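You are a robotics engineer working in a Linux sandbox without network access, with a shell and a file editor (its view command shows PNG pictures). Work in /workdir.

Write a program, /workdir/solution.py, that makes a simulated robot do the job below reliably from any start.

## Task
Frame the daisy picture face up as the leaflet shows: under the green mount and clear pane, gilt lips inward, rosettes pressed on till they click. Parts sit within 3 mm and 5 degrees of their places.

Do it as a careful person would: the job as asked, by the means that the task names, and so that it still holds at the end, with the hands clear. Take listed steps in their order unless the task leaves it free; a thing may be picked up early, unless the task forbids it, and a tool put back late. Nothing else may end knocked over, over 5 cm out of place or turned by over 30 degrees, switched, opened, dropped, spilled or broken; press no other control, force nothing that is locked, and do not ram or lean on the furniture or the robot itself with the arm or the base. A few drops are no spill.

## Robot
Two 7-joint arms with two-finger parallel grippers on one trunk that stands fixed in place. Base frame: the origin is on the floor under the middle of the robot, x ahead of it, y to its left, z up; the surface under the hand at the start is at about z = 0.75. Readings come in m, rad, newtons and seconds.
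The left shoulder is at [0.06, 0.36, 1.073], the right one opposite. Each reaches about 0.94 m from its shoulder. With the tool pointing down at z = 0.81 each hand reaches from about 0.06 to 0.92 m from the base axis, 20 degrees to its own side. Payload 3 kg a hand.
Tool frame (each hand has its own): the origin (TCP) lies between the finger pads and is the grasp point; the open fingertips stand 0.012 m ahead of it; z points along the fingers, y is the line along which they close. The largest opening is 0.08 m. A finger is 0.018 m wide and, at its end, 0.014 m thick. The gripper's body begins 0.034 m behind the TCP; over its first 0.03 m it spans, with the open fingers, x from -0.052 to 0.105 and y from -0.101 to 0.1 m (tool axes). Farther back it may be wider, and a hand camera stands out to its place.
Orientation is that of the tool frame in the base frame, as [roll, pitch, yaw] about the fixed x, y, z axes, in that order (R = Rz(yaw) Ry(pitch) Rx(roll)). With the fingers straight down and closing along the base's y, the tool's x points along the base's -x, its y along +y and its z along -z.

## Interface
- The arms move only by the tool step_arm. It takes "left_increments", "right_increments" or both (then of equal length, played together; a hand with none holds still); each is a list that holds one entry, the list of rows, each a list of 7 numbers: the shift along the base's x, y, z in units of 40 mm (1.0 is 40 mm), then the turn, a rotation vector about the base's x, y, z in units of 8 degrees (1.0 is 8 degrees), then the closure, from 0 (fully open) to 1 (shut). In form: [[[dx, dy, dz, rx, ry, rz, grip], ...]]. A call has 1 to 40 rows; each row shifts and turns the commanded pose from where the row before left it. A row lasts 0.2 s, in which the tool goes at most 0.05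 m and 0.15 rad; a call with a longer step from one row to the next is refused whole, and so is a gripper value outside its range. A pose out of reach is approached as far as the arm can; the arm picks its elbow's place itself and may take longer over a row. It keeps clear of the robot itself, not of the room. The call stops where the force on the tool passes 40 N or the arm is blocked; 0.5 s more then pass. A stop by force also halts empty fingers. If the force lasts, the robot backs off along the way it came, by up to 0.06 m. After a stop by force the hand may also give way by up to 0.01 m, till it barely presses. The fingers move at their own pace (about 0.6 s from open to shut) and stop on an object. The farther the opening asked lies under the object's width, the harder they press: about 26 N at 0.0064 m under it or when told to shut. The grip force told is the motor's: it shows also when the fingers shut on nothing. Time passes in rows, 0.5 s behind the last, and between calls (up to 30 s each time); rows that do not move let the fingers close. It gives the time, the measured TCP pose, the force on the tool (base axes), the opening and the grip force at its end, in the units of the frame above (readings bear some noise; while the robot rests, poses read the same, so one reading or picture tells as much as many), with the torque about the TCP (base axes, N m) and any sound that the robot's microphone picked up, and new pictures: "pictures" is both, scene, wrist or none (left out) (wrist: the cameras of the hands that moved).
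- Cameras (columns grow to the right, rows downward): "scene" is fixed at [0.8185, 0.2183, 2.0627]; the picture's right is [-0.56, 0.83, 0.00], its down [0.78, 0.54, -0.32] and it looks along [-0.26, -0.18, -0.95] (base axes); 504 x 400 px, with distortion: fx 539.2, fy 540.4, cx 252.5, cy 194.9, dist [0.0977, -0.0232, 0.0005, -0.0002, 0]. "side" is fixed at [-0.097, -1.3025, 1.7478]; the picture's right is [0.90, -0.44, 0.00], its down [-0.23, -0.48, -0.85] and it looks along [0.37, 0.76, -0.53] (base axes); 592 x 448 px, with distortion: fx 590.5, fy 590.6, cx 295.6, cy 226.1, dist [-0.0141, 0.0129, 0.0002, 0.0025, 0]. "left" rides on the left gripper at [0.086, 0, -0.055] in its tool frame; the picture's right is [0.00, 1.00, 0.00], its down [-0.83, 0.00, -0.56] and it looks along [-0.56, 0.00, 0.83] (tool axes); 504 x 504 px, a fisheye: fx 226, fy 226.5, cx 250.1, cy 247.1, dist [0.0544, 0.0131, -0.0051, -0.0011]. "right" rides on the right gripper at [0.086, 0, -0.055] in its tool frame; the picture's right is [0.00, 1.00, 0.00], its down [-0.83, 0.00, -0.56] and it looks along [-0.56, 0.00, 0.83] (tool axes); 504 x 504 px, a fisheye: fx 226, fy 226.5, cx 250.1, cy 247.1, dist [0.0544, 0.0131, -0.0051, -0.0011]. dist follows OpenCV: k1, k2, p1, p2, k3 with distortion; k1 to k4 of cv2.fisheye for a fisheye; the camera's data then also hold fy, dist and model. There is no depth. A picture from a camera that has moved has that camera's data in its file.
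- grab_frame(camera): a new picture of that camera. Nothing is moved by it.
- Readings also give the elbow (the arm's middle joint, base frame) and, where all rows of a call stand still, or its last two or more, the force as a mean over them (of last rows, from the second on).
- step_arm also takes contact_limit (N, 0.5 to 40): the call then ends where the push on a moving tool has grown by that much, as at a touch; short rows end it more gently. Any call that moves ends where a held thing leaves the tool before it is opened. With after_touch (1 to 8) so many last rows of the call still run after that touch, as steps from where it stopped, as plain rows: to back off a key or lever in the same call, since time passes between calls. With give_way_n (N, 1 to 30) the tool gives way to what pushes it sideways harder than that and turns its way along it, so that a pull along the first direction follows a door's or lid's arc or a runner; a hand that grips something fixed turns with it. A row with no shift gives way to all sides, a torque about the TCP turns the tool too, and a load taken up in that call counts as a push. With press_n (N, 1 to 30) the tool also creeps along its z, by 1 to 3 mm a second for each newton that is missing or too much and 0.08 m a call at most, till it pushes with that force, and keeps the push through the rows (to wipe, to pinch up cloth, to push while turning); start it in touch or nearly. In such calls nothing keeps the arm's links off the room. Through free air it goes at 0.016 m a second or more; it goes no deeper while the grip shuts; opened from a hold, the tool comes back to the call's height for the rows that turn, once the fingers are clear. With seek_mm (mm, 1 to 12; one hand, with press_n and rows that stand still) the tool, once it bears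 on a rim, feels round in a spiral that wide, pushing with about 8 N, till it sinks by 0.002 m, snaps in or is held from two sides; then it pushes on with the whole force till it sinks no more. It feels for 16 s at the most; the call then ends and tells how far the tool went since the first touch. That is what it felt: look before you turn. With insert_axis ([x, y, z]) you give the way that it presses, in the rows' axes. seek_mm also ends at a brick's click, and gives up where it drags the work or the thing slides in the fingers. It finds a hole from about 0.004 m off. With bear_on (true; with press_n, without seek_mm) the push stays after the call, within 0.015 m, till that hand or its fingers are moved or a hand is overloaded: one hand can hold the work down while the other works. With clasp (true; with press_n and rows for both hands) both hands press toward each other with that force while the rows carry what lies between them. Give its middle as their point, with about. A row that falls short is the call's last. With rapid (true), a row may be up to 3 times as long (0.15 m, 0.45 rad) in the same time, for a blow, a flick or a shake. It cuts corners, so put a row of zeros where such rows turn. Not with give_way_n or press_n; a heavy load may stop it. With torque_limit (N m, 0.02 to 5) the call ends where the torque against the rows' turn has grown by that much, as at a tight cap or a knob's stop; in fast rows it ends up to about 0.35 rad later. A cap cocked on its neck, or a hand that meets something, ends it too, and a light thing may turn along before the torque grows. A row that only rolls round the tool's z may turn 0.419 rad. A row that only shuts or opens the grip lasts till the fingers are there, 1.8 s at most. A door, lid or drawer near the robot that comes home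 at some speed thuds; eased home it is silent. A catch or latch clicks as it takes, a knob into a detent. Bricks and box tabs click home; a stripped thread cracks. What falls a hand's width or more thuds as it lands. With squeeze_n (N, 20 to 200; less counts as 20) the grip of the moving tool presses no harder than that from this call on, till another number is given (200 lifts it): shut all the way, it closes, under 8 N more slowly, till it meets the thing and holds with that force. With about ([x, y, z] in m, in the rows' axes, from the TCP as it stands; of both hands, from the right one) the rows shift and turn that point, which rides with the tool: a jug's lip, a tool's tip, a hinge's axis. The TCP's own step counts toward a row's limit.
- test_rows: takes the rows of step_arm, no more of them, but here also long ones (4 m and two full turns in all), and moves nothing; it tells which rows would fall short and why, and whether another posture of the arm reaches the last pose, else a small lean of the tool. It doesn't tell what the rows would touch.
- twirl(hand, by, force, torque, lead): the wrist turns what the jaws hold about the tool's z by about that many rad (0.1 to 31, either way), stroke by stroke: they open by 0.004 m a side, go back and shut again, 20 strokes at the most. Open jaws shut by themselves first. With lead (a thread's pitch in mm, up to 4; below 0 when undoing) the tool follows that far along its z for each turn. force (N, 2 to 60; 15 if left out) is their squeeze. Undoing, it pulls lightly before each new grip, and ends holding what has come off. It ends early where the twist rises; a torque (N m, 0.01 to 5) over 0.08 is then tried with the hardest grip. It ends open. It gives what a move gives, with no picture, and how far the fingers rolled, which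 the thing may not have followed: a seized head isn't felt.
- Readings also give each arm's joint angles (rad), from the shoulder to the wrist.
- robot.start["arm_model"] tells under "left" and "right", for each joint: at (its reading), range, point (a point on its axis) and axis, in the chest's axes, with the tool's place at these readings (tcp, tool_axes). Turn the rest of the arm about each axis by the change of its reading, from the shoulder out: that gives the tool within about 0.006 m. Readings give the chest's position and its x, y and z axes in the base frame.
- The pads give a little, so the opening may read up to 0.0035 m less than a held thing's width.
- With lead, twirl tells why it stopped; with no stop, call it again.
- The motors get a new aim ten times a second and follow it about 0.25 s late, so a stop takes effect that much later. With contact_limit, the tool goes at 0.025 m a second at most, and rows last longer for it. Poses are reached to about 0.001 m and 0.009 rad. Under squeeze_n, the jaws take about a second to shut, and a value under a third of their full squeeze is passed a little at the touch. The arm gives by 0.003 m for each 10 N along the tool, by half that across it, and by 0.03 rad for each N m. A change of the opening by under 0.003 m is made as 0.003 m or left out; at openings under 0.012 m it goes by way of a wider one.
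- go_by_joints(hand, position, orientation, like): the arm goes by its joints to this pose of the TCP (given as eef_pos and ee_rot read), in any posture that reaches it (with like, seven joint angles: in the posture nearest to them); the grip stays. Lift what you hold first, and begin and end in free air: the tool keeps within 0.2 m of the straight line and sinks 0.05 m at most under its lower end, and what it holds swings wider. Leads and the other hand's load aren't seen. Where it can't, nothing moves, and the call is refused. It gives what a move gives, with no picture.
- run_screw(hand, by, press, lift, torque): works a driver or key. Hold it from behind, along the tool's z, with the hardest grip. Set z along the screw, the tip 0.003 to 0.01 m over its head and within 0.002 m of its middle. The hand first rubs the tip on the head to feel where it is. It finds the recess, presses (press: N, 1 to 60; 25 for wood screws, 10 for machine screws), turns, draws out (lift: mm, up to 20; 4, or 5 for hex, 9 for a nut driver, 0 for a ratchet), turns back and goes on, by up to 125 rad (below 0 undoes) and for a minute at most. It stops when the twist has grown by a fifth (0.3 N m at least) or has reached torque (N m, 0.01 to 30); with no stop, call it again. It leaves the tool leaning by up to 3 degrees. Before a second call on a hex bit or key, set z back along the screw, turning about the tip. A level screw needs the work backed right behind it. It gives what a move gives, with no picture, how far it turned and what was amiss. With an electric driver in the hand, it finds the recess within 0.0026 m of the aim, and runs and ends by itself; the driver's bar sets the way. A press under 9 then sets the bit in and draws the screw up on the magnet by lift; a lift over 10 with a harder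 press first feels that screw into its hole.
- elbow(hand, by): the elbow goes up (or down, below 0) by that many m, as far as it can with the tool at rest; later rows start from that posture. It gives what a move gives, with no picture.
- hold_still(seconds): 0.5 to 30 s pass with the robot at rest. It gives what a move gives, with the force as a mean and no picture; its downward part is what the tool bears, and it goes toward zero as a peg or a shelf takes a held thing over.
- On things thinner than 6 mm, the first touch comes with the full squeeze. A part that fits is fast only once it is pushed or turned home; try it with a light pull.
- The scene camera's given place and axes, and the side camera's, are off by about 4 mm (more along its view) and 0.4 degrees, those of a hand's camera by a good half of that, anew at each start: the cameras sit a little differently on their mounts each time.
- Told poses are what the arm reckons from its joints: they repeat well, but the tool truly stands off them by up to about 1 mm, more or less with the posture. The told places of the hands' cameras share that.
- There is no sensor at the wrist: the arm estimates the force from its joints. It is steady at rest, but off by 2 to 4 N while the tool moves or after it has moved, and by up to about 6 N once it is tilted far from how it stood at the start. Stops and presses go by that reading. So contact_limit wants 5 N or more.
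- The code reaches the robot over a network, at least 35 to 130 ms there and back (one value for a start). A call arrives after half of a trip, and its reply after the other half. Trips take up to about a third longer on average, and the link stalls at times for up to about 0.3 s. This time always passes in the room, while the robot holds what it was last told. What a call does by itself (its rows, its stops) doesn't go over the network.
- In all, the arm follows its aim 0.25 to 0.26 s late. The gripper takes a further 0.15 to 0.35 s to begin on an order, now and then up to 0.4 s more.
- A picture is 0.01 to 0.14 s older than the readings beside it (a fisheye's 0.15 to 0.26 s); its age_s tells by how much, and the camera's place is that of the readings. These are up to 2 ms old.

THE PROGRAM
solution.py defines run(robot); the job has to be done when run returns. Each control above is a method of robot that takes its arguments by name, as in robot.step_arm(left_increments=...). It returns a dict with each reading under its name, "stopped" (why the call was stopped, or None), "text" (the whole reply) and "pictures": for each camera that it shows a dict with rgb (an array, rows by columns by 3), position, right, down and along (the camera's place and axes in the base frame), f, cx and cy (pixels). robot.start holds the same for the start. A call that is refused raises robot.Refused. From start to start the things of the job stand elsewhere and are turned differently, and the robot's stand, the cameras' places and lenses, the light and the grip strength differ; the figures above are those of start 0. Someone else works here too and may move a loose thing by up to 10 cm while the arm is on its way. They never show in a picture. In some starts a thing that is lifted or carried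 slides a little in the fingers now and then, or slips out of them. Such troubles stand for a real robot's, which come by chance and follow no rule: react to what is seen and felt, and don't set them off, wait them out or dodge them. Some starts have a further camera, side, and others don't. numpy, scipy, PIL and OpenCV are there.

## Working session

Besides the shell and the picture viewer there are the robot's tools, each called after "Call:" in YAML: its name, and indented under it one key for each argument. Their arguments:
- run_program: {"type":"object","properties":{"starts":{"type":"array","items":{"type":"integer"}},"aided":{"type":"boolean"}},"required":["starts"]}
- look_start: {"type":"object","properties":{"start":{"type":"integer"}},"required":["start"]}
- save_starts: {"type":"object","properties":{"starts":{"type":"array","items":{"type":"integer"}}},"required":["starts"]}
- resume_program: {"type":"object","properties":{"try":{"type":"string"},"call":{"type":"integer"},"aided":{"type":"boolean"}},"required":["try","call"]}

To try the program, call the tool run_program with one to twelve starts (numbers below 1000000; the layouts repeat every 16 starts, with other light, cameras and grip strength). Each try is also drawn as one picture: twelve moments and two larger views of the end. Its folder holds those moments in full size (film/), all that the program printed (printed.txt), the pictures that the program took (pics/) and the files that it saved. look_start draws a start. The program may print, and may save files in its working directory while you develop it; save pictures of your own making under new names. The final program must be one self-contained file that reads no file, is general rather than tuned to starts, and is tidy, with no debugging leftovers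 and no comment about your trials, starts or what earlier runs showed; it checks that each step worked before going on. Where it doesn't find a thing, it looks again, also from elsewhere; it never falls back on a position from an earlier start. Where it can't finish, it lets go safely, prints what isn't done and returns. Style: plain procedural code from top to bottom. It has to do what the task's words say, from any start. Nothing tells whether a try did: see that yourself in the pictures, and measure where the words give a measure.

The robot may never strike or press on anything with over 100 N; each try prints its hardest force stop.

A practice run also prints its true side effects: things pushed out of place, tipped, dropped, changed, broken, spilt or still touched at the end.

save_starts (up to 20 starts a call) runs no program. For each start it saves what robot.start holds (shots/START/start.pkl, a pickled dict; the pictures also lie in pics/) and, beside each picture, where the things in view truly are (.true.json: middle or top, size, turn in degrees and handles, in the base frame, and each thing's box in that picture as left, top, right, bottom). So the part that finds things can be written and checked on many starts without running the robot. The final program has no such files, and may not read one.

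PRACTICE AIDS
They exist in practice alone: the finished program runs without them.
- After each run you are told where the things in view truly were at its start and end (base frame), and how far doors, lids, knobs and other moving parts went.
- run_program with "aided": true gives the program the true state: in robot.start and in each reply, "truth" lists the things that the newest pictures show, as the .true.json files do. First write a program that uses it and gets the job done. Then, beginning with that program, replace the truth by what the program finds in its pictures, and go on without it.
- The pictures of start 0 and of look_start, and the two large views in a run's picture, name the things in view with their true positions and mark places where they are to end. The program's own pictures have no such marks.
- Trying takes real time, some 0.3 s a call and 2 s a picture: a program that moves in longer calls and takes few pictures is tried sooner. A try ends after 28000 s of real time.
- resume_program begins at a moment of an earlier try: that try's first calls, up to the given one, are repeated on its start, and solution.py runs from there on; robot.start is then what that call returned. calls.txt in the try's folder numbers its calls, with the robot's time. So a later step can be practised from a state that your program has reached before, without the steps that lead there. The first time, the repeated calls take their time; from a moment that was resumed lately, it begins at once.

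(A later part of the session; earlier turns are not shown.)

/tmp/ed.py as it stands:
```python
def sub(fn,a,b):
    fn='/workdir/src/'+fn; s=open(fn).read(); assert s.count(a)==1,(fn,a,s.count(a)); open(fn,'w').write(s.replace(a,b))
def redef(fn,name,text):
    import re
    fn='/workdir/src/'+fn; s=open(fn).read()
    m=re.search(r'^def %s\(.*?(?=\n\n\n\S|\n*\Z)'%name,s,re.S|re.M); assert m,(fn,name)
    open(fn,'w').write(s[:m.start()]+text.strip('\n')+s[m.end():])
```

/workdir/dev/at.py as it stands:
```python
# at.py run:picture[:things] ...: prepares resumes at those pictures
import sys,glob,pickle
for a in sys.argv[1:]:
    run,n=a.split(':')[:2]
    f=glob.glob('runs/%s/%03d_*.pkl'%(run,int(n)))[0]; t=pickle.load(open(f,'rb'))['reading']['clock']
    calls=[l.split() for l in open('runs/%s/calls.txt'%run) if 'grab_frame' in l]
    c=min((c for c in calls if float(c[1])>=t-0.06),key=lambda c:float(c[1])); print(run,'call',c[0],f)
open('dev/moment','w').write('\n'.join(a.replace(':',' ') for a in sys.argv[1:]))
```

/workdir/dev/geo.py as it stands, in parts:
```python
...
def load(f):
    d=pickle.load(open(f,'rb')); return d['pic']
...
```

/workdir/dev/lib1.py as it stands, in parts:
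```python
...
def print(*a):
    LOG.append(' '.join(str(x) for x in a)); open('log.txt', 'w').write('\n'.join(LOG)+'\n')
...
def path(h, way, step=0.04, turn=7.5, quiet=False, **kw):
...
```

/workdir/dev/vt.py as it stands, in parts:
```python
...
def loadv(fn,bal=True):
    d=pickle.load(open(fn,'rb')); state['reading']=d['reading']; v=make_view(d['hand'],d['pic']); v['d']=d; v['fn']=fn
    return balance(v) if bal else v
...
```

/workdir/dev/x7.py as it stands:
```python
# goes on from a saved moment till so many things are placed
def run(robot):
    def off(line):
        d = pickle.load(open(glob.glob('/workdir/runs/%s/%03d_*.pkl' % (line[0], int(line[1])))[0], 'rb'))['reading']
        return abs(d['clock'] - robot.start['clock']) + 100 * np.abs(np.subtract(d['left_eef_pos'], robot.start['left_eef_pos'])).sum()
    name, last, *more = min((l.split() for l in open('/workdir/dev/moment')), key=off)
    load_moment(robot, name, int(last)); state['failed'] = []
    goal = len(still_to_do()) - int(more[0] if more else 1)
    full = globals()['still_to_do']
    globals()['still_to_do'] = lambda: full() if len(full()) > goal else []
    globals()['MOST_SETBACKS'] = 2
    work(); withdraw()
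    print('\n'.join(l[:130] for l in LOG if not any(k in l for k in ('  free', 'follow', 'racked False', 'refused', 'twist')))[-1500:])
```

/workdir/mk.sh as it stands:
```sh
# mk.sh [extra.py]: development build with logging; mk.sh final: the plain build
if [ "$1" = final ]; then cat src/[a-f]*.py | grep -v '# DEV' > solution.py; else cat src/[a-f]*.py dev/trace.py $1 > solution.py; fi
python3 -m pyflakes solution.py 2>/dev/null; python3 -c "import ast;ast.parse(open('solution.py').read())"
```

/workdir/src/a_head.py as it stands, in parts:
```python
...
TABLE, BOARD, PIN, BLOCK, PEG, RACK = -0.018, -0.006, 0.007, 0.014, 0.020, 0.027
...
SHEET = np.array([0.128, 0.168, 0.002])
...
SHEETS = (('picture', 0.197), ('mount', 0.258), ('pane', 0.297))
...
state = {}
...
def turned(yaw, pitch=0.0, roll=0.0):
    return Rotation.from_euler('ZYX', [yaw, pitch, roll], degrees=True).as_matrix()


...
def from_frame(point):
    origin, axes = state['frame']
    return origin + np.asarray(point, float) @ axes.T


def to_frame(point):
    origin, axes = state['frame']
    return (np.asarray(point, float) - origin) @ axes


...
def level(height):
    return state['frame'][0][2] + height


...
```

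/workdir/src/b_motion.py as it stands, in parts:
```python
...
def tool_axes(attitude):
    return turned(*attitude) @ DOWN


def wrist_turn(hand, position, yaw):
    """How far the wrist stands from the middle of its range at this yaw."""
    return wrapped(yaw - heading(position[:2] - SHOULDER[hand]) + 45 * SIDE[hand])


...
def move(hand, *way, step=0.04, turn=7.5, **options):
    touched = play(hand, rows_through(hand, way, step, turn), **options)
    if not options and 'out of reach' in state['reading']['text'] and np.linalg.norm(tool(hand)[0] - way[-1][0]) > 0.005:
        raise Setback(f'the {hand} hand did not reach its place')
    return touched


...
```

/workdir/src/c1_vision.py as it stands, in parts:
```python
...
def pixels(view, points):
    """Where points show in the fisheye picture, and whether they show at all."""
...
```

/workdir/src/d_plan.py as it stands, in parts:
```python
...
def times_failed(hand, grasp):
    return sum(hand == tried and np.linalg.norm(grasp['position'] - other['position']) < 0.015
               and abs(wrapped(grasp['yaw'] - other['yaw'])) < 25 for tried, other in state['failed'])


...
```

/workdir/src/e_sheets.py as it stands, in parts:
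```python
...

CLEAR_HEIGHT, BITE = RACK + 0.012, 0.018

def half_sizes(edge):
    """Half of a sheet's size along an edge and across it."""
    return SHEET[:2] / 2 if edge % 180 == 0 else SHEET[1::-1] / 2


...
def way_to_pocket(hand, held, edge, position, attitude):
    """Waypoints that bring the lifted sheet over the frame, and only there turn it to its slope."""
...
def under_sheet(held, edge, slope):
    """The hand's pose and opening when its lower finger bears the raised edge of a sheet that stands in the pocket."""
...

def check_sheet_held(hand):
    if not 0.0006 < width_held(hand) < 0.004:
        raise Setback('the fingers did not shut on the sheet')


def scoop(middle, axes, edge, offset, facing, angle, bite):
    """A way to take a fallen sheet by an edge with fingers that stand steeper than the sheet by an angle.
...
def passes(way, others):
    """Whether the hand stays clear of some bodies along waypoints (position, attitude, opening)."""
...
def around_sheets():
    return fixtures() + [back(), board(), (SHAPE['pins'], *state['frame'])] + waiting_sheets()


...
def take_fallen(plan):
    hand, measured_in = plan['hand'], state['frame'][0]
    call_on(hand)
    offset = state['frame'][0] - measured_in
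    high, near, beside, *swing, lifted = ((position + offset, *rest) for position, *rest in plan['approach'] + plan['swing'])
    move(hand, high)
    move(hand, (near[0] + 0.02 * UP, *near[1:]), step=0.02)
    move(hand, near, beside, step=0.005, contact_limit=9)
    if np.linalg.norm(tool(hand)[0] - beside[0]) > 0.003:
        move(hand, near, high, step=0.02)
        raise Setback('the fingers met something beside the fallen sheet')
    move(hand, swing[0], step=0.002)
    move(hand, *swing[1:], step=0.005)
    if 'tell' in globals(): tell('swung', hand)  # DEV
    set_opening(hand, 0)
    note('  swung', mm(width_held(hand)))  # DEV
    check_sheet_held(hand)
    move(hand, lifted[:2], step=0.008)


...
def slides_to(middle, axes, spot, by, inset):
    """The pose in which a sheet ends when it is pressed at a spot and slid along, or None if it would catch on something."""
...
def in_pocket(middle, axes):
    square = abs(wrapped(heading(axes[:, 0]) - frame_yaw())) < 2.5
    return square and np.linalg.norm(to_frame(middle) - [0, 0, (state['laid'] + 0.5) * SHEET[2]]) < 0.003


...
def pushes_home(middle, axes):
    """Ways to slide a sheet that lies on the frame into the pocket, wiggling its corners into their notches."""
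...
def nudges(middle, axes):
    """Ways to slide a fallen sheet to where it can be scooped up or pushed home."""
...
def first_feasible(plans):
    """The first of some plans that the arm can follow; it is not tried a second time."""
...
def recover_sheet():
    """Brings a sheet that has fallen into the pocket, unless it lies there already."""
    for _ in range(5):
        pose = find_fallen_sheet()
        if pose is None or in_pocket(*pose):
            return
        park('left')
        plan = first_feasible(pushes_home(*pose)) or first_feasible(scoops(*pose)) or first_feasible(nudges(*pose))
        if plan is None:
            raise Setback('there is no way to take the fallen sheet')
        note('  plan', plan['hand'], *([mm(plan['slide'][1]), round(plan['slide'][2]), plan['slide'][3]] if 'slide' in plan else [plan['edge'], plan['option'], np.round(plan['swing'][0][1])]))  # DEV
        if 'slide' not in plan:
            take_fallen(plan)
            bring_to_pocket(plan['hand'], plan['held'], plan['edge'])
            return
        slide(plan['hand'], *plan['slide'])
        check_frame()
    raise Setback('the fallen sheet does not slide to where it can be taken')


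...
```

```bash
cd /workdir && for r in 029_start0 030_start1 031_start2 032_start13 033_start2 034_start14 036_start109; do echo "== $r"; grep "fallen\|plan \|swung\|felt\|RAISE" runs/$r/log.txt | cut -c1-130 | head -14; done; cat dev/t17.py | head -40; cat dev/t19.py | head -40
```

```text
== 029_start0
 138.1   fallen 1.00 0 [-0.5, 65.2, 12.9] [ 0.4 -0.4  7.8]
 150.2   plan left [[3.0, -60.2, 0.0], [-1.9, -62.2, 0.0], [0.6, -67.2, 0.0]] -90 0
 191.6   fallen 0.98 0 [0.3, -0.1, 2.2] [-0.1 -0.5  0.3]
 209.0   felt -0.3
 217.0   felt -0.3
== 030_start1
 278.4   fallen 0.94 0 [-0.4, 17.9, 9.3] [ 0.2 -0.4  5.4]
 287.6   plan left [[2.9, -12.9, 0.0], [-2.1, -15.0, 0.0], [0.4, -19.9, 0.0]] -90 0
 322.2   fallen 0.95 0 [-0.5, 14.9, 7.8] [ 0.1 -0.5  5.8]
 333.7   plan left 0 [0, 0.0, 1.0, 64.0, 0.007] [  0.  -0. -20.]
 345.9    free take_fallen [-0.8, 0.1, 0.2] [1.1, 0.7, 1.4]
 355.4   swung 1.6
 398.2   felt -0.4
 405.6   felt -0.3
== 031_start2
 134.1   fallen 1.00 0 [7.7, 24.8, 12.3] [-3.9 -7.2  2.2]
 143.0   plan left [[-9.7, -24.7, 0.0]] 356 0
 176.8   fallen 1.00 0 [-0.7, 3.3, 8.9] [-5.  -4.6  1.5]
 187.1   plan left [[-1.3, -3.1, 0.0]] 175 0
 227.8   fallen 0.98 0 [-0.7, -0.1, 2.5] [-5.6 -0.2  0.3]
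 245.4   felt 0.1
 253.1   felt 0.0
== 032_start13
 133.4   fallen 0.91 0 [4.7, 186.4, 39.3] [-8.2 -0.2 31.9]
 145.7   plan right 90 [90, 0.025, 1.0, 32.0, 0.007] [ 82. -32. -58.]
 159.8    free take_fallen [0.2, 0.9, 1.3] [-0.9, 0.2, -1.2]
 165.5   swung 1.0
 226.4   felt -0.1
 234.5   felt 0.1
== 033_start2
 134.2   fallen 1.00 0 [7.8, 24.5, 11.9] [-4.  -7.   2.2]
 144.2   plan left [[-1.0, -15.0, -0.0]] 356 0.04
 189.8   fallen 1.00 0 [6.7, 11.0, 11.6] [-2.9 -0.3  6.8]
 200.9   plan left 0 [0, 0.0, 1.0, 64.0, 0.012] [ -3.  -0. -19.]
 214.4    free take_fallen [0.3, -0.9, -0.4] [1.7, -0.3, 0.9]
 224.3   swung 1.6
 268.3   felt -0.2
 276.1   felt 0.0
== 034_start14
 265.7   fallen 0.82 0 [13.1, 14.2, 11.6] [ 0.3 -1.2  7. ]
 280.3   fallen 0.71 0 [-0.9, 13.7, 10.4] [-0.3 -1.1  7. ]
 292.2   plan left 0 [0, 0.0, 1.0, 64.0, 0.012] [ -0.  -1. -19.]
 305.4    free take_fallen [0.1, -0.0, 0.3] [1.3, -1.0, 0.7]
 315.3   swung 0.0
 315.3 RAISE next_step Setback('the fingers did not shut on the sheet')
 347.5   fallen 0.87 0 [13.4, -0.8, 4.6] [0.  0.2 0.3]
 355.9 RAISE next_step Setback('there is no way to take the fallen sheet')
 386.6   fallen 0.85 0 [13.7, -0.9, 4.7] [0.  0.3 0.1]
 401.9   fallen 0.82 0 [13.9, -1.2, 4.1] [-0.1  0.8  0.4]
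 414.2 RAISE next_step Setback('there is no way to take the fallen sheet')
== 036_start109
 315.1   fallen 0.77 0 [0.8, 2.9, 10.9] [-0.2  1.2  4.1]
 332.6   fallen 0.73 0 [0.4, 3.6, 10.0] [-0.6 -1.2  5.4]
 348.1   plan left [[-0.3, -5.6, 0.0]] -90 0
 383.6   fallen 0.78 0 [1.6, 1.4, 9.5] [-1.3 -1.5  5.1]
 400.9   fallen 0.76 0 [1.8, 1.8, 9.8] [-1.7 -1.3  5.1]
 419.6   plan left 0 [0, 0.0, 1.0, 64.0, 0.007] [ -2.  -1. -21.]
 433.3    free take_fallen [-0.0, -0.1, -0.1] [1.9, -0.8, 0.9]
 442.9   swung 1.9
 486.7   felt 0.2
 494.4   felt 0.0
exec(open('dev/vt.py').read())
fs=sorted(glob.glob('runs/021_start115/*_find_frame.pkl'))
d=pickle.load(open(sorted(glob.glob('runs/021_start115/*_find_racked_sheet.pkl'))[0],'rb')); state.update(d['state'])
ims=[]
for z in (0.0,0.007,0.014):
    acc=[]
    for f in fs[5:8]:
        v=loadv(f); P=grid(from_frame([0,0,z]),state['frame'][1],(0.09,0.11),0.0004)
        c,sh=colours_at(v,P); m=sh&unmasked(v,P,[]); acc.append(np.where(m[...,None],c,np.nan))
    im=np.nan_to_num(np.nanmean(acc,0)); im=np.ascontiguousarray((np.clip(im*1.3,0,1)**0.7*255).astype(np.uint8)[...,::-1])
    for x in range(-80,81,20): cv2.putText(im,str(x),(0,int(225+x*2.5)+4),0,0.35,(0,0,255)); cv2.line(im,(22,int(225+x*2.5)),(30,int(225+x*2.5)),(0,0,255))
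    for y in range(-100,101,20): cv2.putText(im,str(y),(int(275+y*2.5)-10,10),0,0.35,(0,0,255)); cv2.line(im,(int(275+y*2.5),12),(int(275+y*2.5),20),(0,0,255))
    ims.append(im)
cv2.imwrite('pics/t17.png',np.hstack(ims))
exec(open('dev/vt.py').read())
import copy
ims=[]
for run,n in (('021_start113',47),('021_start116',53),('016_start103',49)):
    a,b=[glob.glob('runs/%s/%03d_*.pkl'%(run,k))[0] for k in (n-1,n)]
    d=pickle.load(open(b,'rb')); state.update(copy.deepcopy(d['state'])); vs=[loadv(a),loadv(b)]
    tcp=np.array(d['reading'][d['hand']+'_eef_pos']); part=min(state['loose'],key=lambda p:np.linalg.norm((p['p']-tcp)[:2]))
    sh=fit_part(part,vs,(10,5,2.5,2)); fit(vs,[body(part)],surroundings(part),[FIRM]*6,(2,))
    row=[]
    for v in vs:
        im=draw(v,k=4); u,w,_=pixels(v,part['p']); u,w=int(u*4),int(w*4)
        row.append(cv2.copyMakeBorder(im,200,200,200,200,0)[w:w+400,u:u+400])
    ims.append(np.vstack(row))
cv2.imwrite('/tmp/a.png',np.hstack(ims))
```

```bash
cd /workdir && ls runs/034_start14 | head -50; cat dev/t20.py; cat dev/vt.py; cat dev/t18.py
```

```text
000_find_racked_sheet.pkl
001_find_racked_sheet.pkl
002_find_racked_sheet.pkl
003_find_fallen_sheet.pkl
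004_find_fallen_sheet.pkl
005_find_fallen_sheet.pkl
006_find_fallen_sheet.pkl
007_find_fallen_sheet.pkl
008_find_fallen_sheet.pkl
009_check_frame.pkl
010_check_frame.pkl
011_find_racked_sheet.pkl
012_find_racked_sheet.pkl
013_find_racked_sheet.pkl
014_find_fallen_sheet.pkl
015_find_fallen_sheet.pkl
016_find_fallen_sheet.pkl
017_check_frame.pkl
018_check_frame.pkl
019_find_racked_sheet.pkl
020_find_racked_sheet.pkl
021_find_racked_sheet.pkl
022_find_fallen_sheet.pkl
023_find_fallen_sheet.pkl
024_find_fallen_sheet.pkl
025_find_fallen_sheet.pkl
026_find_fallen_sheet.pkl
027_find_fallen_sheet.pkl
calls.txt
film
film.png
log.txt
pics
printed.txt
solution.py
# the fallen-sheet finder on all recorded sets of pictures
exec(open('dev/vt.py').read())
import multiprocessing as mp,copy,os
def sets():
    out=[]
    for run in sorted(glob.glob('runs/01[589]_*')+glob.glob('runs/02[01]_*')+sum((glob.glob('runs/%s_*'%a) for a in sys.argv[1:]),[])):
        fs=sorted(glob.glob(run+'/*_find_fallen_sheet.pkl')+glob.glob(run+'/*_DROP.pkl')); groups=[]; last=None
        for f in fs:
            n=int(f.split('/')[-1][:3])
            if last is None or n!=last+1: groups.append([])
            groups[-1].append(f); last=n
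        seen=[]
        for g in groups:
            ds=[pickle.load(open(f,'rb')) for f in g[:3]]; name=SHEETS[ds[0]['state']['laid']][0]
            t=[t for d in ds for t in d['truth'] or [] if name in t['name']]
            if t and any(np.abs(np.subtract(t[0]['centre'],s)).max()<0.002 for s in seen): continue
            if t: seen.append(t[0]['centre'])
            out.append((g[:3],t[0] if t else None))
    return out
def one(a):
    g,t=a; d=pickle.load(open(g[-1],'rb')); state.update(copy.deepcopy(d['state'])); vs=[loadv(f) for f in g]; t0=time.time()
    name=SHEETS[state['laid']][0]; G=spot_sheet(vs)
    others=[o for _,o,_ in laid_sheets()+waiting_sheets()]; R=[]
    for k,(m,a) in enumerate(G[:8]):
        for j,pose in enumerate([(m,a),resting(m,a,np.zeros(3),0.0015)[0]]):
            p,sh=fit(vs,[next_sheet(*pose)],fixtures(),(0.005,0.005,0.005,3,3,3),(6,3,2))
            R.append((sh,k,j,p,any(np.linalg.norm(p[0]-o)<0.005 for o in others)))
    def show(r):
        rest=resting(*r[3],np.zeros(3),0.0015)[0]
        return '%.2f (%d,%d) %s %s rest %.0f %.0f'%(r[0],r[1],r[2],np.round(to_frame(r[3][0])*1e3),np.round(Rotation.from_matrix(r[3][1]).as_euler('ZYX',degrees=True)),(rest[0]-r[3][0])[2]*1e3,np.degrees(np.arccos(min(1,rest[1][:,2]@r[3][1][:,2]))))+(' ERR %.0f %.0f'%(np.linalg.norm(r[3][0]-t['centre'])*1e3,lean({'R':r[3][1]})-min(t['tilt'],180-t['tilt'])) if t else '')
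    N=[r for r in R if not r[4]]
    s='%s %s %s %.0fs '%(g[0][5:].split('/')[0],g[0].split('/')[-1][:3],name,time.time()-t0)
    if t and np.linalg.norm(to_frame(t['centre'])[:2])<0.003 and t['tilt']<1: s+='INPOCKET '
    if N:
        b=max(N,key=lambda r:r[0]); s+=show(b)
        if b[0]-N[0][0]>0.05: s+='\n        first '+show(N[0])
    return s
if __name__=='__main__':
    with mp.Pool(os.cpu_count()) as P:
        for s in P.imap(one,sets()): print(s)
import pickle,glob,sys,time
for f in ('a_head','b_motion','c1_vision','c2_find','c3_look','d_plan','e_sheets','f_job'):
    try: exec(open(f'/workdir/src/{f}.py').read())
    except FileNotFoundError: pass
np.set_printoptions(suppress=True,linewidth=200)
KIND={'long frame rail':'long rail','short frame rail':'short rail','corner rosette':'rosette'}
def reset():
    state.update(mount={h:np.zeros(6) for h in HANDS},loose=[]); state.update(board_colour={},frames={},laid=0,free={k:list(v) for k,v in SEATS.items()})
def loadv(fn,bal=True):
    d=pickle.load(open(fn,'rb')); state['reading']=d['reading']; v=make_view(d['hand'],d['pic']); v['d']=d; v['fn']=fn
    return balance(v) if bal else v
def trueB(v):
    t=[t for t in v['d']['truth'] if t['name']=='frame back']
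    return np.array([*t[0]['centre'][:2],0.768]) if t else None
def draw(v,traced=None,k=2):
    im=cv2.resize(np.ascontiguousarray(v['picture']['rgb'][:,:,::-1]),None,fx=k,fy=k,interpolation=cv2.INTER_CUBIC)
    for w,pts,found,pl in traced or state['debug'][0]:
        if w is not v or not len(pts): continue
        u,vv,_=pixels(v,pts)
        for a,b,f in zip(u,vv,found): cv2.circle(im,(int((a+.5)*k*4-2),int((b+.5)*k*4-2)),5,(0,255,0) if f else (0,0,255),-1,cv2.LINE_AA,2)
    return im
def calibrate(run,hand):
    fs=[f for f in sorted(glob.glob(run+'/*_calib.pkl')) if pickle.load(open(f,'rb'))['hand']==hand]
    B=trueB(loadv(fs[0],False)); state['frame']=(B+[0.003,-0.003,0],np.eye(3))
    vs=[loadv(f) for f in fs]
    state['frame'],sup=fit(vs,[(SHAPE['back'],*state['frame'])],fixtures(),(0.01,0.01,1e-5,0.01,0.01,3),(14,7,3,2),(0.004,0.5))
    return vs,B,sup
# refits the close views of parts near or off the board's rim and compares with the layout's truth
exec(open('dev/vt.py').read())
import copy
ALL=pickle.load(open('dev/layouts.pkl','rb'))
for run in sorted(sum((glob.glob('runs/%s*'%a) for a in sys.argv[1:]),[])):
    T=ALL[int(run.split('start')[1])%16]; B=np.array([t for t in T if t['name']=='frame back'][0]['centre']); B[2]=0.768
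    fs=sorted(glob.glob(run+'/*_look_at_part.pkl'))
    for a,b in list(zip(fs[::2],fs[1::2]))[:14]:
        d=pickle.load(open(b,'rb')); state.update(copy.deepcopy(d['state'])); vs=[loadv(a),loadv(b)]
        tcp=np.array(d['reading'][d['hand']+'_eef_pos']); part=min(state['loose'],key=lambda p:np.linalg.norm((p['p']-tcp)[:2]))
        if to_frame(part['p'])[0]>-0.16 or part['kind']!='rosette': continue
        sh=fit_part(part,vs,(10,5,2.5,2)); t=min(T,key=lambda t:np.linalg.norm(t['centre']-B-to_frame(part['p'])))
        print(run[5:],b[-20:-17],d['hand'],part['kind'],'%s yaw %.0f lean %.0f sh %.2f'%(np.round(to_frame(part['p'])*1e3,1),heading(part['R'][:,2]),lean(part),sh),'true',np.round((t['centre']-B)*1e3),t['tilt'])
```

```bash
cd /workdir && cp -r src old/src_039 && cat > /tmp/e.py <<'EOF'
exec(open('/tmp/ed.py').read())
redef('e_sheets.py','scoops','''
def scoops(middle, axes, sure=True):
    """The scoops for which the hand has room, least askew first, each with a hand and the pocket's edge to go to.

    A steep finger pushes a sheet away, so a scoop is sure only if the finger lies flat enough or the sheet is stopped.
    """
    room = around_sheets()
    options = [(edge, share * half_sizes(edge)[0], facing, angle, bite) for edge in (0, 90, 180, 270) for facing in (1, -1)
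               for share in (0, 0.3, -0.3, 0.6, -0.6, 0.85, -0.85) for angle in range(0, 66, 6) for bite in (BITE, 0.012, 0.007)]
    stopped = {edge: slides_to(middle, axes, middle, -0.005 * (axes @ turned(edge))[:, 1] * (1, 1, 0), 0.0005) is None
               for edge in (0, 90, 180, 270)}
    for edge, *option in sorted(options, key=lambda option: option[3] + 300 * abs(option[1]) - 2500 * option[4]):
        plan = scoop(middle, axes @ turned(edge), edge, *option)
        position, attitude, _ = plan['swing'][0]
        plan['grasp'] = {'position': position, 'yaw': attitude[0]}
        steep = abs(tool_axes(attitude)[2, 1]) < np.cos(np.radians(STEEPEST)) and not stopped[edge]
        if (sure and steep) or tool_axes(attitude)[2, 2] > -0.3 or not (passes(plan['approach'][::-1], room) and passes(plan['swing'], room)):
            continue
        for hand, goal in (('left', 0), ('right', 90), ('left', 90), ('right', 180)):
            fitting = (edge - goal) % (360 if state['laid'] == 0 else 180) == 0
            if fitting and not times_failed(hand, plan['grasp']):
                laying = [(*pose, SHEET[2]) for pose in way_to_pocket(hand, plan['held'], goal, *plan['swing'][-1][:2])]
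                laying += [under_sheet(plan['held'], goal, slope) for slope in (39, 22, 7)]
                wrist = max(abs(wrist_turn(hand, point, turn[0])) for point, turn, _ in (laying[0], laying[-1]))
                if wrist < 140 and passes(plan['swing'][-1:] + laying[:-1], room):
                    plan['option'] = [edge, *np.round(option, 3).tolist(), steep, stopped[edge]]  # DEV
                    yield dict(plan, hand=hand, edge=goal, way=plan['approach'] + plan['swing'] + laying)
''')
sub('e_sheets.py','CLEAR_HEIGHT, BITE = RACK + 0.012, 0.018','CLEAR_HEIGHT, BITE, STEEPEST = RACK + 0.012, 0.018, 57')
sub('e_sheets.py','''    move(hand, *swing[1:], step=0.005)
''','''    move(hand, *swing[1:], step=0.002)
''')
sub('e_sheets.py','''    check_sheet_held(hand)
    move(hand, lifted[:2], step=0.008)
''','''    move(hand, lifted[:2], step=0.004)
    check_sheet_held(hand)
''')
sub('e_sheets.py','''        plan = first_feasible(pushes_home(*pose)) or first_feasible(scoops(*pose)) or first_feasible(nudges(*pose))
''','''        plan = (first_feasible(pushes_home(*pose)) or first_feasible(scoops(*pose)) or first_feasible(nudges(*pose))
                or first_feasible(scoops(*pose, sure=False)))
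''')
EOF
python3 /tmp/e.py; cat > dev/t21.py <<'EOF'
# the recovery planner on recorded poses of fallen sheets (no arm check)
exec(open('dev/vt.py').read())
import multiprocessing as mp,copy,os,re
def cases():
    out=[]
    for run in sorted(glob.glob('runs/0[2-9]*')):
        if not os.path.exists(run+'/log.txt'): continue
        fs=sorted(glob.glob(run+'/*_find_fallen_sheet.pkl'))
        for l in open(run+'/log.txt'):
            m=re.match(r'\s*([\d.]+)\s+fallen ([\d.]+) 0 \[(.*)\] \[(.*)\]',l)
            if m and float(m[2])>0.8 and fs:
                f=min(fs,key=lambda f:abs(pickle.load(open(f,'rb'))['reading']['clock']-float(m[1])))
                v=np.array([float(x) for x in m[3].replace(',',' ').split()+m[4].split()])
                if not any(np.abs(v-o[1]).max()<6 for o in out): out.append((f,v))
    return out
def one(a):
    f,v=a; d=pickle.load(open(f,'rb')); state.update(copy.deepcopy(d['state'])); state['failed']=[]; t0=time.time()
    pose=from_frame(v[:3]/1000),turned(*v[3:]); pose=pose[0],pose[1]@turned(0 if pose[1][0,0]>0 else 180)
    s='%s L%d %s: '%(f[5:].split('/')[0],state['laid'],np.round(v).astype(int).tolist())
    if in_pocket(*pose): return s+'in pocket'
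    for name,g in (('home',pushes_home(*pose)),('scoop',scoops(*pose)),('nudge',nudges(*pose)),('unsure',scoops(*pose,sure=False))):
        p=next(g,None)
        if p: return s+'%s %s %s %.0fs'%(name,p['hand'],p.get('option') or np.round(np.array(p['slide'][1][-1])*1e3),time.time()-t0)
    return s+'NONE %.0fs'%(time.time()-t0)
if __name__=='__main__':
    with mp.Pool(os.cpu_count()) as P:
        for s in P.imap(one,cases()): print(s,flush=True)
EOF
nproc; time OMP_NUM_THREADS=1 python3 dev/t21.py
```

```text
2
029_start0 L0 [0, 65, 13, 0, 0, 8]: home left [  1. -67.   0.] 0s
029_start0 L0 [0, 0, 2, 0, 0, 0]: in pocket
030_start1 L2 [0, 18, 9, 0, 0, 5]: home left [  0. -20.   0.] 0s
031_start2 L0 [8, 25, 12, -4, -7, 2]: nudge left [ -1. -15.  -0.] 11s
031_start2 L0 [-1, 3, 9, -5, -5, 2]: nudge left [30. -3. -0.] 13s
032_start13 L0 [5, 186, 39, -8, 0, 32]: scoop right [90, 0.025, 1.0, 42.0, 0.007, np.False_, True] 3s
033_start2 L0 [7, 11, 12, -3, 0, 7]: scoop left [0, 0.0, 1.0, 54.0, 0.007, False, True] 4s
034_start14 L2 [13, 14, 12, 0, -1, 7]: scoop left [0, 0.019, 1.0, 60.0, 0.012, False, True] 3s
034_start14 L2 [13, -1, 5, 0, 0, 0]: NONE 9s
035_start15 L1 [21, 54, 11, -7, -3, 3]: nudge left [ 6. 50.  0.] 26s
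035_start15 L1 [23, 64, 11, -7, -3, 4]: nudge left [ -2. -15.  -0.] 11s
035_start15 L1 [28, 82, 12, -10, -3, 5]: nudge left [ 3. 15.  0.] 6s
037_start118 L1 [-35, 203, 20, 4, -11, 9]: nudge left [-15.  -1.   0.] 9s
037_start118 L1 [-38, 197, 20, -2, -9, 10]: scoop right [90, 0.05, 1.0, 60.0, 0.007, np.False_, False] 4s
037_start118 L1 [-28, 196, 20, -7, -8, 12]: nudge left [-12.  -9.  -0.] 12s
037_start118 L1 [-27, 190, 28, -2, 0, 24]: scoop right [90, 0.05, 1.0, 36.0, 0.018, np.False_, False] 1s
real	1m0.596s
user	1m51.955s
sys	0m0.184s
```

```bash
cd /workdir && python3 dev/at.py 020_start15:15 021_start118:17 020_start14:18; sh mk.sh "dev/x4.py dev/x7.py"
```

```text
020_start15 call 99 runs/020_start15/015_find_fallen_sheet.pkl
021_start118 call 99 runs/021_start118/017_find_fallen_sheet.pkl
020_start14 call 132 runs/020_start14/018_find_fallen_sheet.pkl
```

Call:
resume_program:
  try: "020_start15"
  call: 99
  aided: true

```text
start 15: the program ran to its end; ended at 389 s after 83 calls; force stops 0; side effects: none; picture: runs/040_start15/film.png
truly, at the start (base frame, m): frame back middle [0.675, -0.03, 0.775], turned -90.0 degrees; finished daisy picture middle [0.665, 0.169, 0.851], turned 90.0 degrees; window mount middle [0.665, 0.224, 0.851], turned -90.0 degrees; acrylic pane middle [0.665, 0.269, 0.851], turned 90.0 degrees; long frame rail middle [0.73, -0.265, 0.769], turned -90.0 degrees; long frame rail middle [0.675, -0.265, 0.769], turned -90.0 degrees; short frame rail middle [0.571, -0.207, 0.769], turned -19.0 degrees; short frame rail middle [0.559, -0.327, 0.769], turned 91.0 degrees; corner rosette middle [0.518, 0.056, 0.768], turned 85.0 degrees; corner rosette middle [0.498, 0.008, 0.764], turned -157.0 degrees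; corner rosette middle [0.51, -0.087, 0.768], turned 148.0 degrees; corner rosette middle [0.626, -0.276, 0.768], turned 12.0 degrees
truly, at the end (base frame, m): frame back middle [0.676, -0.029, 0.775], turned -90.0 degrees; finished daisy picture middle [0.676, -0.028, 0.769], turned -90.0 degrees; window mount middle [0.676, -0.029, 0.771], turned -90.0 degrees; acrylic pane middle [0.665, 0.269, 0.851], turned 90.0 degrees; long frame rail middle [0.73, -0.265, 0.769], turned -90.0 degrees; long frame rail middle [0.675, -0.265, 0.769], turned -90.0 degrees; short frame rail middle [0.571, -0.207, 0.769], turned -19.0 degrees; short frame rail middle [0.559, -0.327, 0.769], turned 91.0 degrees; corner rosette middle [0.518, 0.056, 0.768], turned 85.0 degrees; corner rosette middle [0.497, 0.008, 0.764], turned -157.0 degrees; corner rosette middle [0.51, -0.087, 0.768], turned 148.0 degrees; corner rosette middle [0.626, -0.276, 0.768], turned 12.0 degrees
swung [32.9, 137.7, 65.0] -5.0 57 [-6.0, 136.0] [34.0, 94.0, 137.8] 10.9
 198.7   fallen 0.90 0 [21.1, 53.5, 11.0] [-7.  -3.3  3.3]
 210.5   plan left [[6.1, 49.6, 0.0]] -97 0.04
 248.5    touch slide [-0.7, -0.5, 8.6] [-1.0, -1.8, 1.9]
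 273.9   fallen 0.90 0 [28.0, 96.3, 11.7] [-7.7 -4.8 -7.5]
 286.4   plan right 180 [180, -0.019, 1.0, 48.0, 0.012, np.False_, True] [172.   5. -35.]
 317.0   swung 1.3
 327.7   sheet in hand 0.85 [-5.5, -6.8, -0.2] [ 0.1 -0.   5.1] [0.9, 0.1, 1.6]
 372.2   felt -0.3
 380.1   felt -0.5
```

Call:
resume_program:
  try: "021_start118"
  call: 99
  aided: true

```text
start 118: the program ran to its end; ended at 583 s after 186 calls; force stops 0; side effects: none; picture: runs/041_start118/film.png
truly, at the start (base frame, m): frame back middle [0.525, 0.07, 0.775], turned -90.0 degrees; finished daisy picture middle [0.515, 0.269, 0.851], turned 90.0 degrees; window mount middle [0.515, 0.324, 0.851], turned -90.0 degrees; acrylic pane middle [0.515, 0.369, 0.851], turned 90.0 degrees; long frame rail middle [0.638, -0.241, 0.769], turned 76.0 degrees; long frame rail middle [0.525, -0.165, 0.769], turned -90.0 degrees; short frame rail middle [0.47, -0.165, 0.769], turned -90.0 degrees; short frame rail middle [0.415, -0.165, 0.769], turned -90.0 degrees; corner rosette middle [0.654, 0.416, 0.756], turned -40.0 degrees; corner rosette middle [0.391, 0.102, 0.768], turned -90.0 degrees; corner rosette middle [0.356, 0.029, 0.768], turned 116.0 degrees; corner rosette middle [0.382, -0.064, 0.768], turned -60.0 degrees; leaflet middle [0.772, 0.07, 0.895], turned -90.0 degrees; framing drawing board middle [0.615, 0.07, 0.773], turned -90.0 degrees
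truly, at the end (base frame, m): frame back middle [0.526, 0.07, 0.775], turned -90.0 degrees; finished daisy picture middle [0.526, 0.069, 0.769], turned -90.0 degrees; window mount middle [0.526, 0.069, 0.771], turned -90.0 degrees; acrylic pane middle [0.515, 0.369, 0.851], turned 90.0 degrees; long frame rail middle [0.638, -0.241, 0.769], turned 76.0 degrees; long frame rail middle [0.525, -0.165, 0.769], turned -90.0 degrees; short frame rail middle [0.47, -0.165, 0.769], turned -90.0 degrees; short frame rail middle [0.415, -0.165, 0.769], turned -90.0 degrees; corner rosette middle [0.654, 0.416, 0.756], turned -40.0 degrees; corner rosette middle [0.391, 0.102, 0.768], turned -90.0 degrees; corner rosette middle [0.356, 0.029, 0.768], turned 116.0 degrees; corner rosette middle [0.382, -0.064, 0.768], turned -60.0 degrees; daisy card set middle [0.64, -0.607, 0.759], turned -93.0 degrees; teal gift box left front ear middle [0.659, -0.709, 0.751], turned to 0.0 degrees (shut 90.0, open 0.0); red paint tin middle [0.74, -0.607, 0.76], turned -87.0 degrees
truly, parts that move: teal gift box left front ear turns from 90 (shut) to 0 (open) degrees: 0 at the start, 0 to 0 on the way, 0 at the end
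swung [-37.8, 195.8, 19.2] -3.0 13 [-6.8, 44.2] [-49.6, 231.4, 133.9] 12.1
Setback: the fingers did not shut on the sheet
swung [-34.9, 194.5, 23.2] 0.0 26 [-6.8, 52.2] [-36.1, 201.0, 122.6] 12.1
Setback: the fingers did not shut on the sheet
swung [-22.9, 194.8, 39.2] 0.0 45 [-6.8, 85.2] [-60.2, 194.4, 83.2] 12.2
 192.7   fallen 0.87 0 [-35.5, 202.7, 20.3] [  3.9 -11.4   9.4]
 202.9   plan left [[-15.0, -1.0, 0.0]] -84 0.04
 222.7    touch slide [0.8, -0.3, 5.0] [-2.1, 1.4, 1.4]
 246.4   fallen 0.87 0 [-40.6, 200.0, 18.9] [-0.5 -9.  10. ]
 258.1   plan right 90 [90, 0.05, 1.0, 60.0, 0.007, np.False_, False] [ 91. -10. -39.]
 287.8   swung 0.0
 289.6 RAISE next_step Setback('the fingers did not shut on the sheet')
 322.2   fallen 0.88 0 [-38.6, 195.8, 19.1] [-5.  -8.3 10.7]
 333.1   plan right [[-9.6, 11.5, 0.0]] 87 0.04
 353.1    touch slide [0.9, 1.3, 6.6] [0.9, -1.5, 0.3]
 381.3   fallen 0.87 0 [-46.1, 201.2, 13.0] [-3.6 -0.2 13. ]
 391.6   plan right 90 [90, 0.025, 1.0, 60.0, 0.012, False, True] [ 86. -13. -30.]
 421.5   swung 0.0
 424.3 RAISE next_step Setback('the fingers did not shut on the sheet')
 456.6   fallen 0.86 0 [-35.3, 194.7, 23.0] [-0.1 26.   0.1]
 473.9   fallen 0.83 0 [-35.3, 194.5, 23.1] [-0.1 25.9  0.3]
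 489.8   plan right 90 [90, 0.0, 1.0, 18.0, 0.018, np.False_, True] [ 90.  -0. -46.]
 506.6   swung 2.0
 518.7   sheet in hand 0.89 [-0.6, 2.5, -0.2] [0.1 0.1 0. ] [-0.3, 0.4, 0.1]
 566.7   felt 0.3
 574.1   felt 0.1
```

Call:
resume_program:
  try: "020_start14"
  call: 132
  aided: true

```text
start 14: the program ran to its end; ended at 448 s after 99 calls; force stops 0; side effects: none; picture: runs/042_start14/film.png
truly, at the start (base frame, m): frame back middle [0.475, -0.03, 0.775], turned -90.0 degrees; finished daisy picture middle [0.465, 0.169, 0.851], turned 90.0 degrees; window mount middle [0.465, 0.224, 0.851], turned -90.0 degrees; acrylic pane middle [0.465, 0.269, 0.851], turned 90.0 degrees; long frame rail middle [0.573, -0.34, 0.769], turned 77.0 degrees; long frame rail middle [0.467, -0.22, 0.769], turned 84.0 degrees; short frame rail middle [0.42, -0.265, 0.769], turned -90.0 degrees; short frame rail middle [0.348, -0.279, 0.769], turned -123.0 degrees; corner rosette middle [0.32, 0.176, 0.768], turned 114.0 degrees; corner rosette middle [0.341, 0.002, 0.768], turned -90.0 degrees; corner rosette middle [0.296, -0.038, 0.763], turned 109.0 degrees; corner rosette middle [0.334, -0.1, 0.768], turned 6.0 degrees; leaflet middle [0.722, -0.03, 0.895], turned -90.0 degrees; framing drawing board middle [0.565, -0.03, 0.773], turned -90.0 degrees
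truly, at the end (base frame, m): frame back middle [0.475, -0.031, 0.775], turned -90.0 degrees; finished daisy picture middle [0.475, -0.031, 0.769], turned -90.0 degrees; window mount middle [0.475, -0.031, 0.771], turned -90.0 degrees; acrylic pane middle [0.486, -0.024, 0.782], turned -91.0 degrees; long frame rail middle [0.573, -0.34, 0.769], turned 77.0 degrees; long frame rail middle [0.467, -0.22, 0.769], turned 84.0 degrees; short frame rail middle [0.42, -0.265, 0.769], turned -90.0 degrees; short frame rail middle [0.348, -0.279, 0.769], turned -123.0 degrees; corner rosette middle [0.32, 0.176, 0.768], turned 114.0 degrees; corner rosette middle [0.341, 0.002, 0.768], turned -90.0 degrees; corner rosette middle [0.296, -0.038, 0.763], turned 108.0 degrees; corner rosette middle [0.334, -0.1, 0.768], turned 6.0 degrees; daisy card set middle [0.59, -0.707, 0.759], turned -93.0 degrees; red paint tin middle [0.69, -0.707, 0.76], turned -87.0 degrees; teal gift box left front ear middle [0.609, -0.809, 0.751], turned to 0.0 degrees (shut 90.0, open 0.0)
truly, parts that move: teal gift box left front ear turns from 90 (shut) to 0 (open) degrees: 0 at the start, 0 to 0 on the way, 0 at the end
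swung [11.4, 5.9, 13.3] -1.0 5 [3.3, 22.3] [18.0, 2.3, 143.0] 11.0
Setback: the fingers did not shut on the sheet
Setback: there is no way to take the fallen sheet
Setback: there is no way to take the fallen sheet
 266.6   fallen 0.83 0 [13.4, 14.1, 11.4] [ 0.3 -1.4  7.2]
 283.2   fallen 0.71 0 [-0.7, 13.8, 10.3] [-0.2 -1.2  7.1]
 297.8   plan left 0 [0, 0.019, 1.0, 54.0, 0.007, False, True] [ -0.  -1. -29.]
 329.5   swung 0.0
 332.1 RAISE next_step Setback('the fingers did not shut on the sheet')
 365.9   fallen 0.84 0 [13.5, -0.6, 5.2] [ 0.2 -0.4 -0.2]
 383.1   fallen 0.82 0 [13.7, -1.2, 4.3] [0.2 0.2 0.3]
 398.1 RAISE next_step Setback('there is no way to take the fallen sheet')
 437.2   fallen 0.87 0 [13.6, -0.7, 5.0] [ 0.2 -0.3  0. ]
 447.6 RAISE next_step Setback('there is no way to take the fallen sheet')
```

```bash
cd /workdir && ls runs/042_start14/*.pkl | head -40 && cat > dev/t22.py <<'EOF'
exec(open('dev/vt.py').read())
import copy
run=sys.argv[1]; ns=[int(x) for x in sys.argv[2:]]
fs=[glob.glob('runs/%s/%03d_*.pkl'%(run,n))[0] for n in ns]
d=pickle.load(open(fs[-1],'rb')); state.update(copy.deepcopy(d['state'])); vs=[loadv(f) for f in fs]
name=SHEETS[state['laid']][0]
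ims=[]
for v in vs:
    t=[t for t in v['d']['truth'] or [] if name in t['name']]
    if t: print(np.round(to_frame(t[0]['centre'])*1e3,1),t[0]['yaw'],t[0]['tilt'],np.round((np.array(t[0]['foot_top_z'])-level(0))*1e3,1))
    u,w,_=pixels(v,from_frame([0,0,0.01])); im=cv2.resize(np.ascontiguousarray(v['picture']['rgb'][:,:,::-1]),None,fx=3,fy=3,interpolation=cv2.INTER_CUBIC)
    u,w=int(u*3),int(w*3); ims.append(cv2.copyMakeBorder(im,300,300,300,300,0)[w+20:w+580,u:u+600])
cv2.imwrite('/tmp/a.png',np.hstack(ims))
EOF
python3 dev/t22.py 042_start14 4 5 6; python3 dev/t22.py 042_start14 15 16 17; python3 dev/t22.py 042_start14 5 6 16
```

```text
runs/042_start14/000_find_racked_sheet.pkl
runs/042_start14/001_find_racked_sheet.pkl
runs/042_start14/002_find_racked_sheet.pkl
runs/042_start14/003_find_fallen_sheet.pkl
runs/042_start14/004_find_fallen_sheet.pkl
runs/042_start14/005_find_fallen_sheet.pkl
runs/042_start14/006_find_fallen_sheet.pkl
runs/042_start14/007_find_fallen_sheet.pkl
runs/042_start14/008_find_fallen_sheet.pkl
runs/042_start14/009_check_frame.pkl
runs/042_start14/010_check_frame.pkl
runs/042_start14/011_find_racked_sheet.pkl
runs/042_start14/012_find_racked_sheet.pkl
runs/042_start14/013_find_racked_sheet.pkl
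runs/042_start14/014_find_fallen_sheet.pkl
runs/042_start14/015_find_fallen_sheet.pkl
runs/042_start14/016_find_fallen_sheet.pkl
runs/042_start14/017_find_fallen_sheet.pkl
runs/042_start14/018_find_fallen_sheet.pkl
runs/042_start14/019_find_fallen_sheet.pkl
runs/042_start14/020_check_frame.pkl
runs/042_start14/021_check_frame.pkl
runs/042_start14/022_find_racked_sheet.pkl
runs/042_start14/023_find_racked_sheet.pkl
runs/042_start14/024_find_racked_sheet.pkl
runs/042_start14/025_find_fallen_sheet.pkl
runs/042_start14/026_find_fallen_sheet.pkl
runs/042_start14/027_find_fallen_sheet.pkl
[11.4 11.9 13.3] -91.0 5 [ 3.3 22.3]
[11.4 11.9 13.3] -91.0 5 [ 3.3 22.3]
[11.4 11.9 13.3] -91.0 5 [ 3.3 22.3]
[11.3  5.8 13.3] -91.0 5 [ 3.3 22.3]
[11.3  5.8 13.3] -91.0 5 [ 3.3 22.3]
[11.3  5.8 13.3] -91.0 5 [ 3.3 22.3]
[11.3 11.8 13.3] -91.0 5 [ 3.3 22.3]
[11.3 11.8 13.3] -91.0 5 [ 3.3 22.3]
[11.3  5.8 13.3] -91.0 5 [ 3.3 22.3]
```

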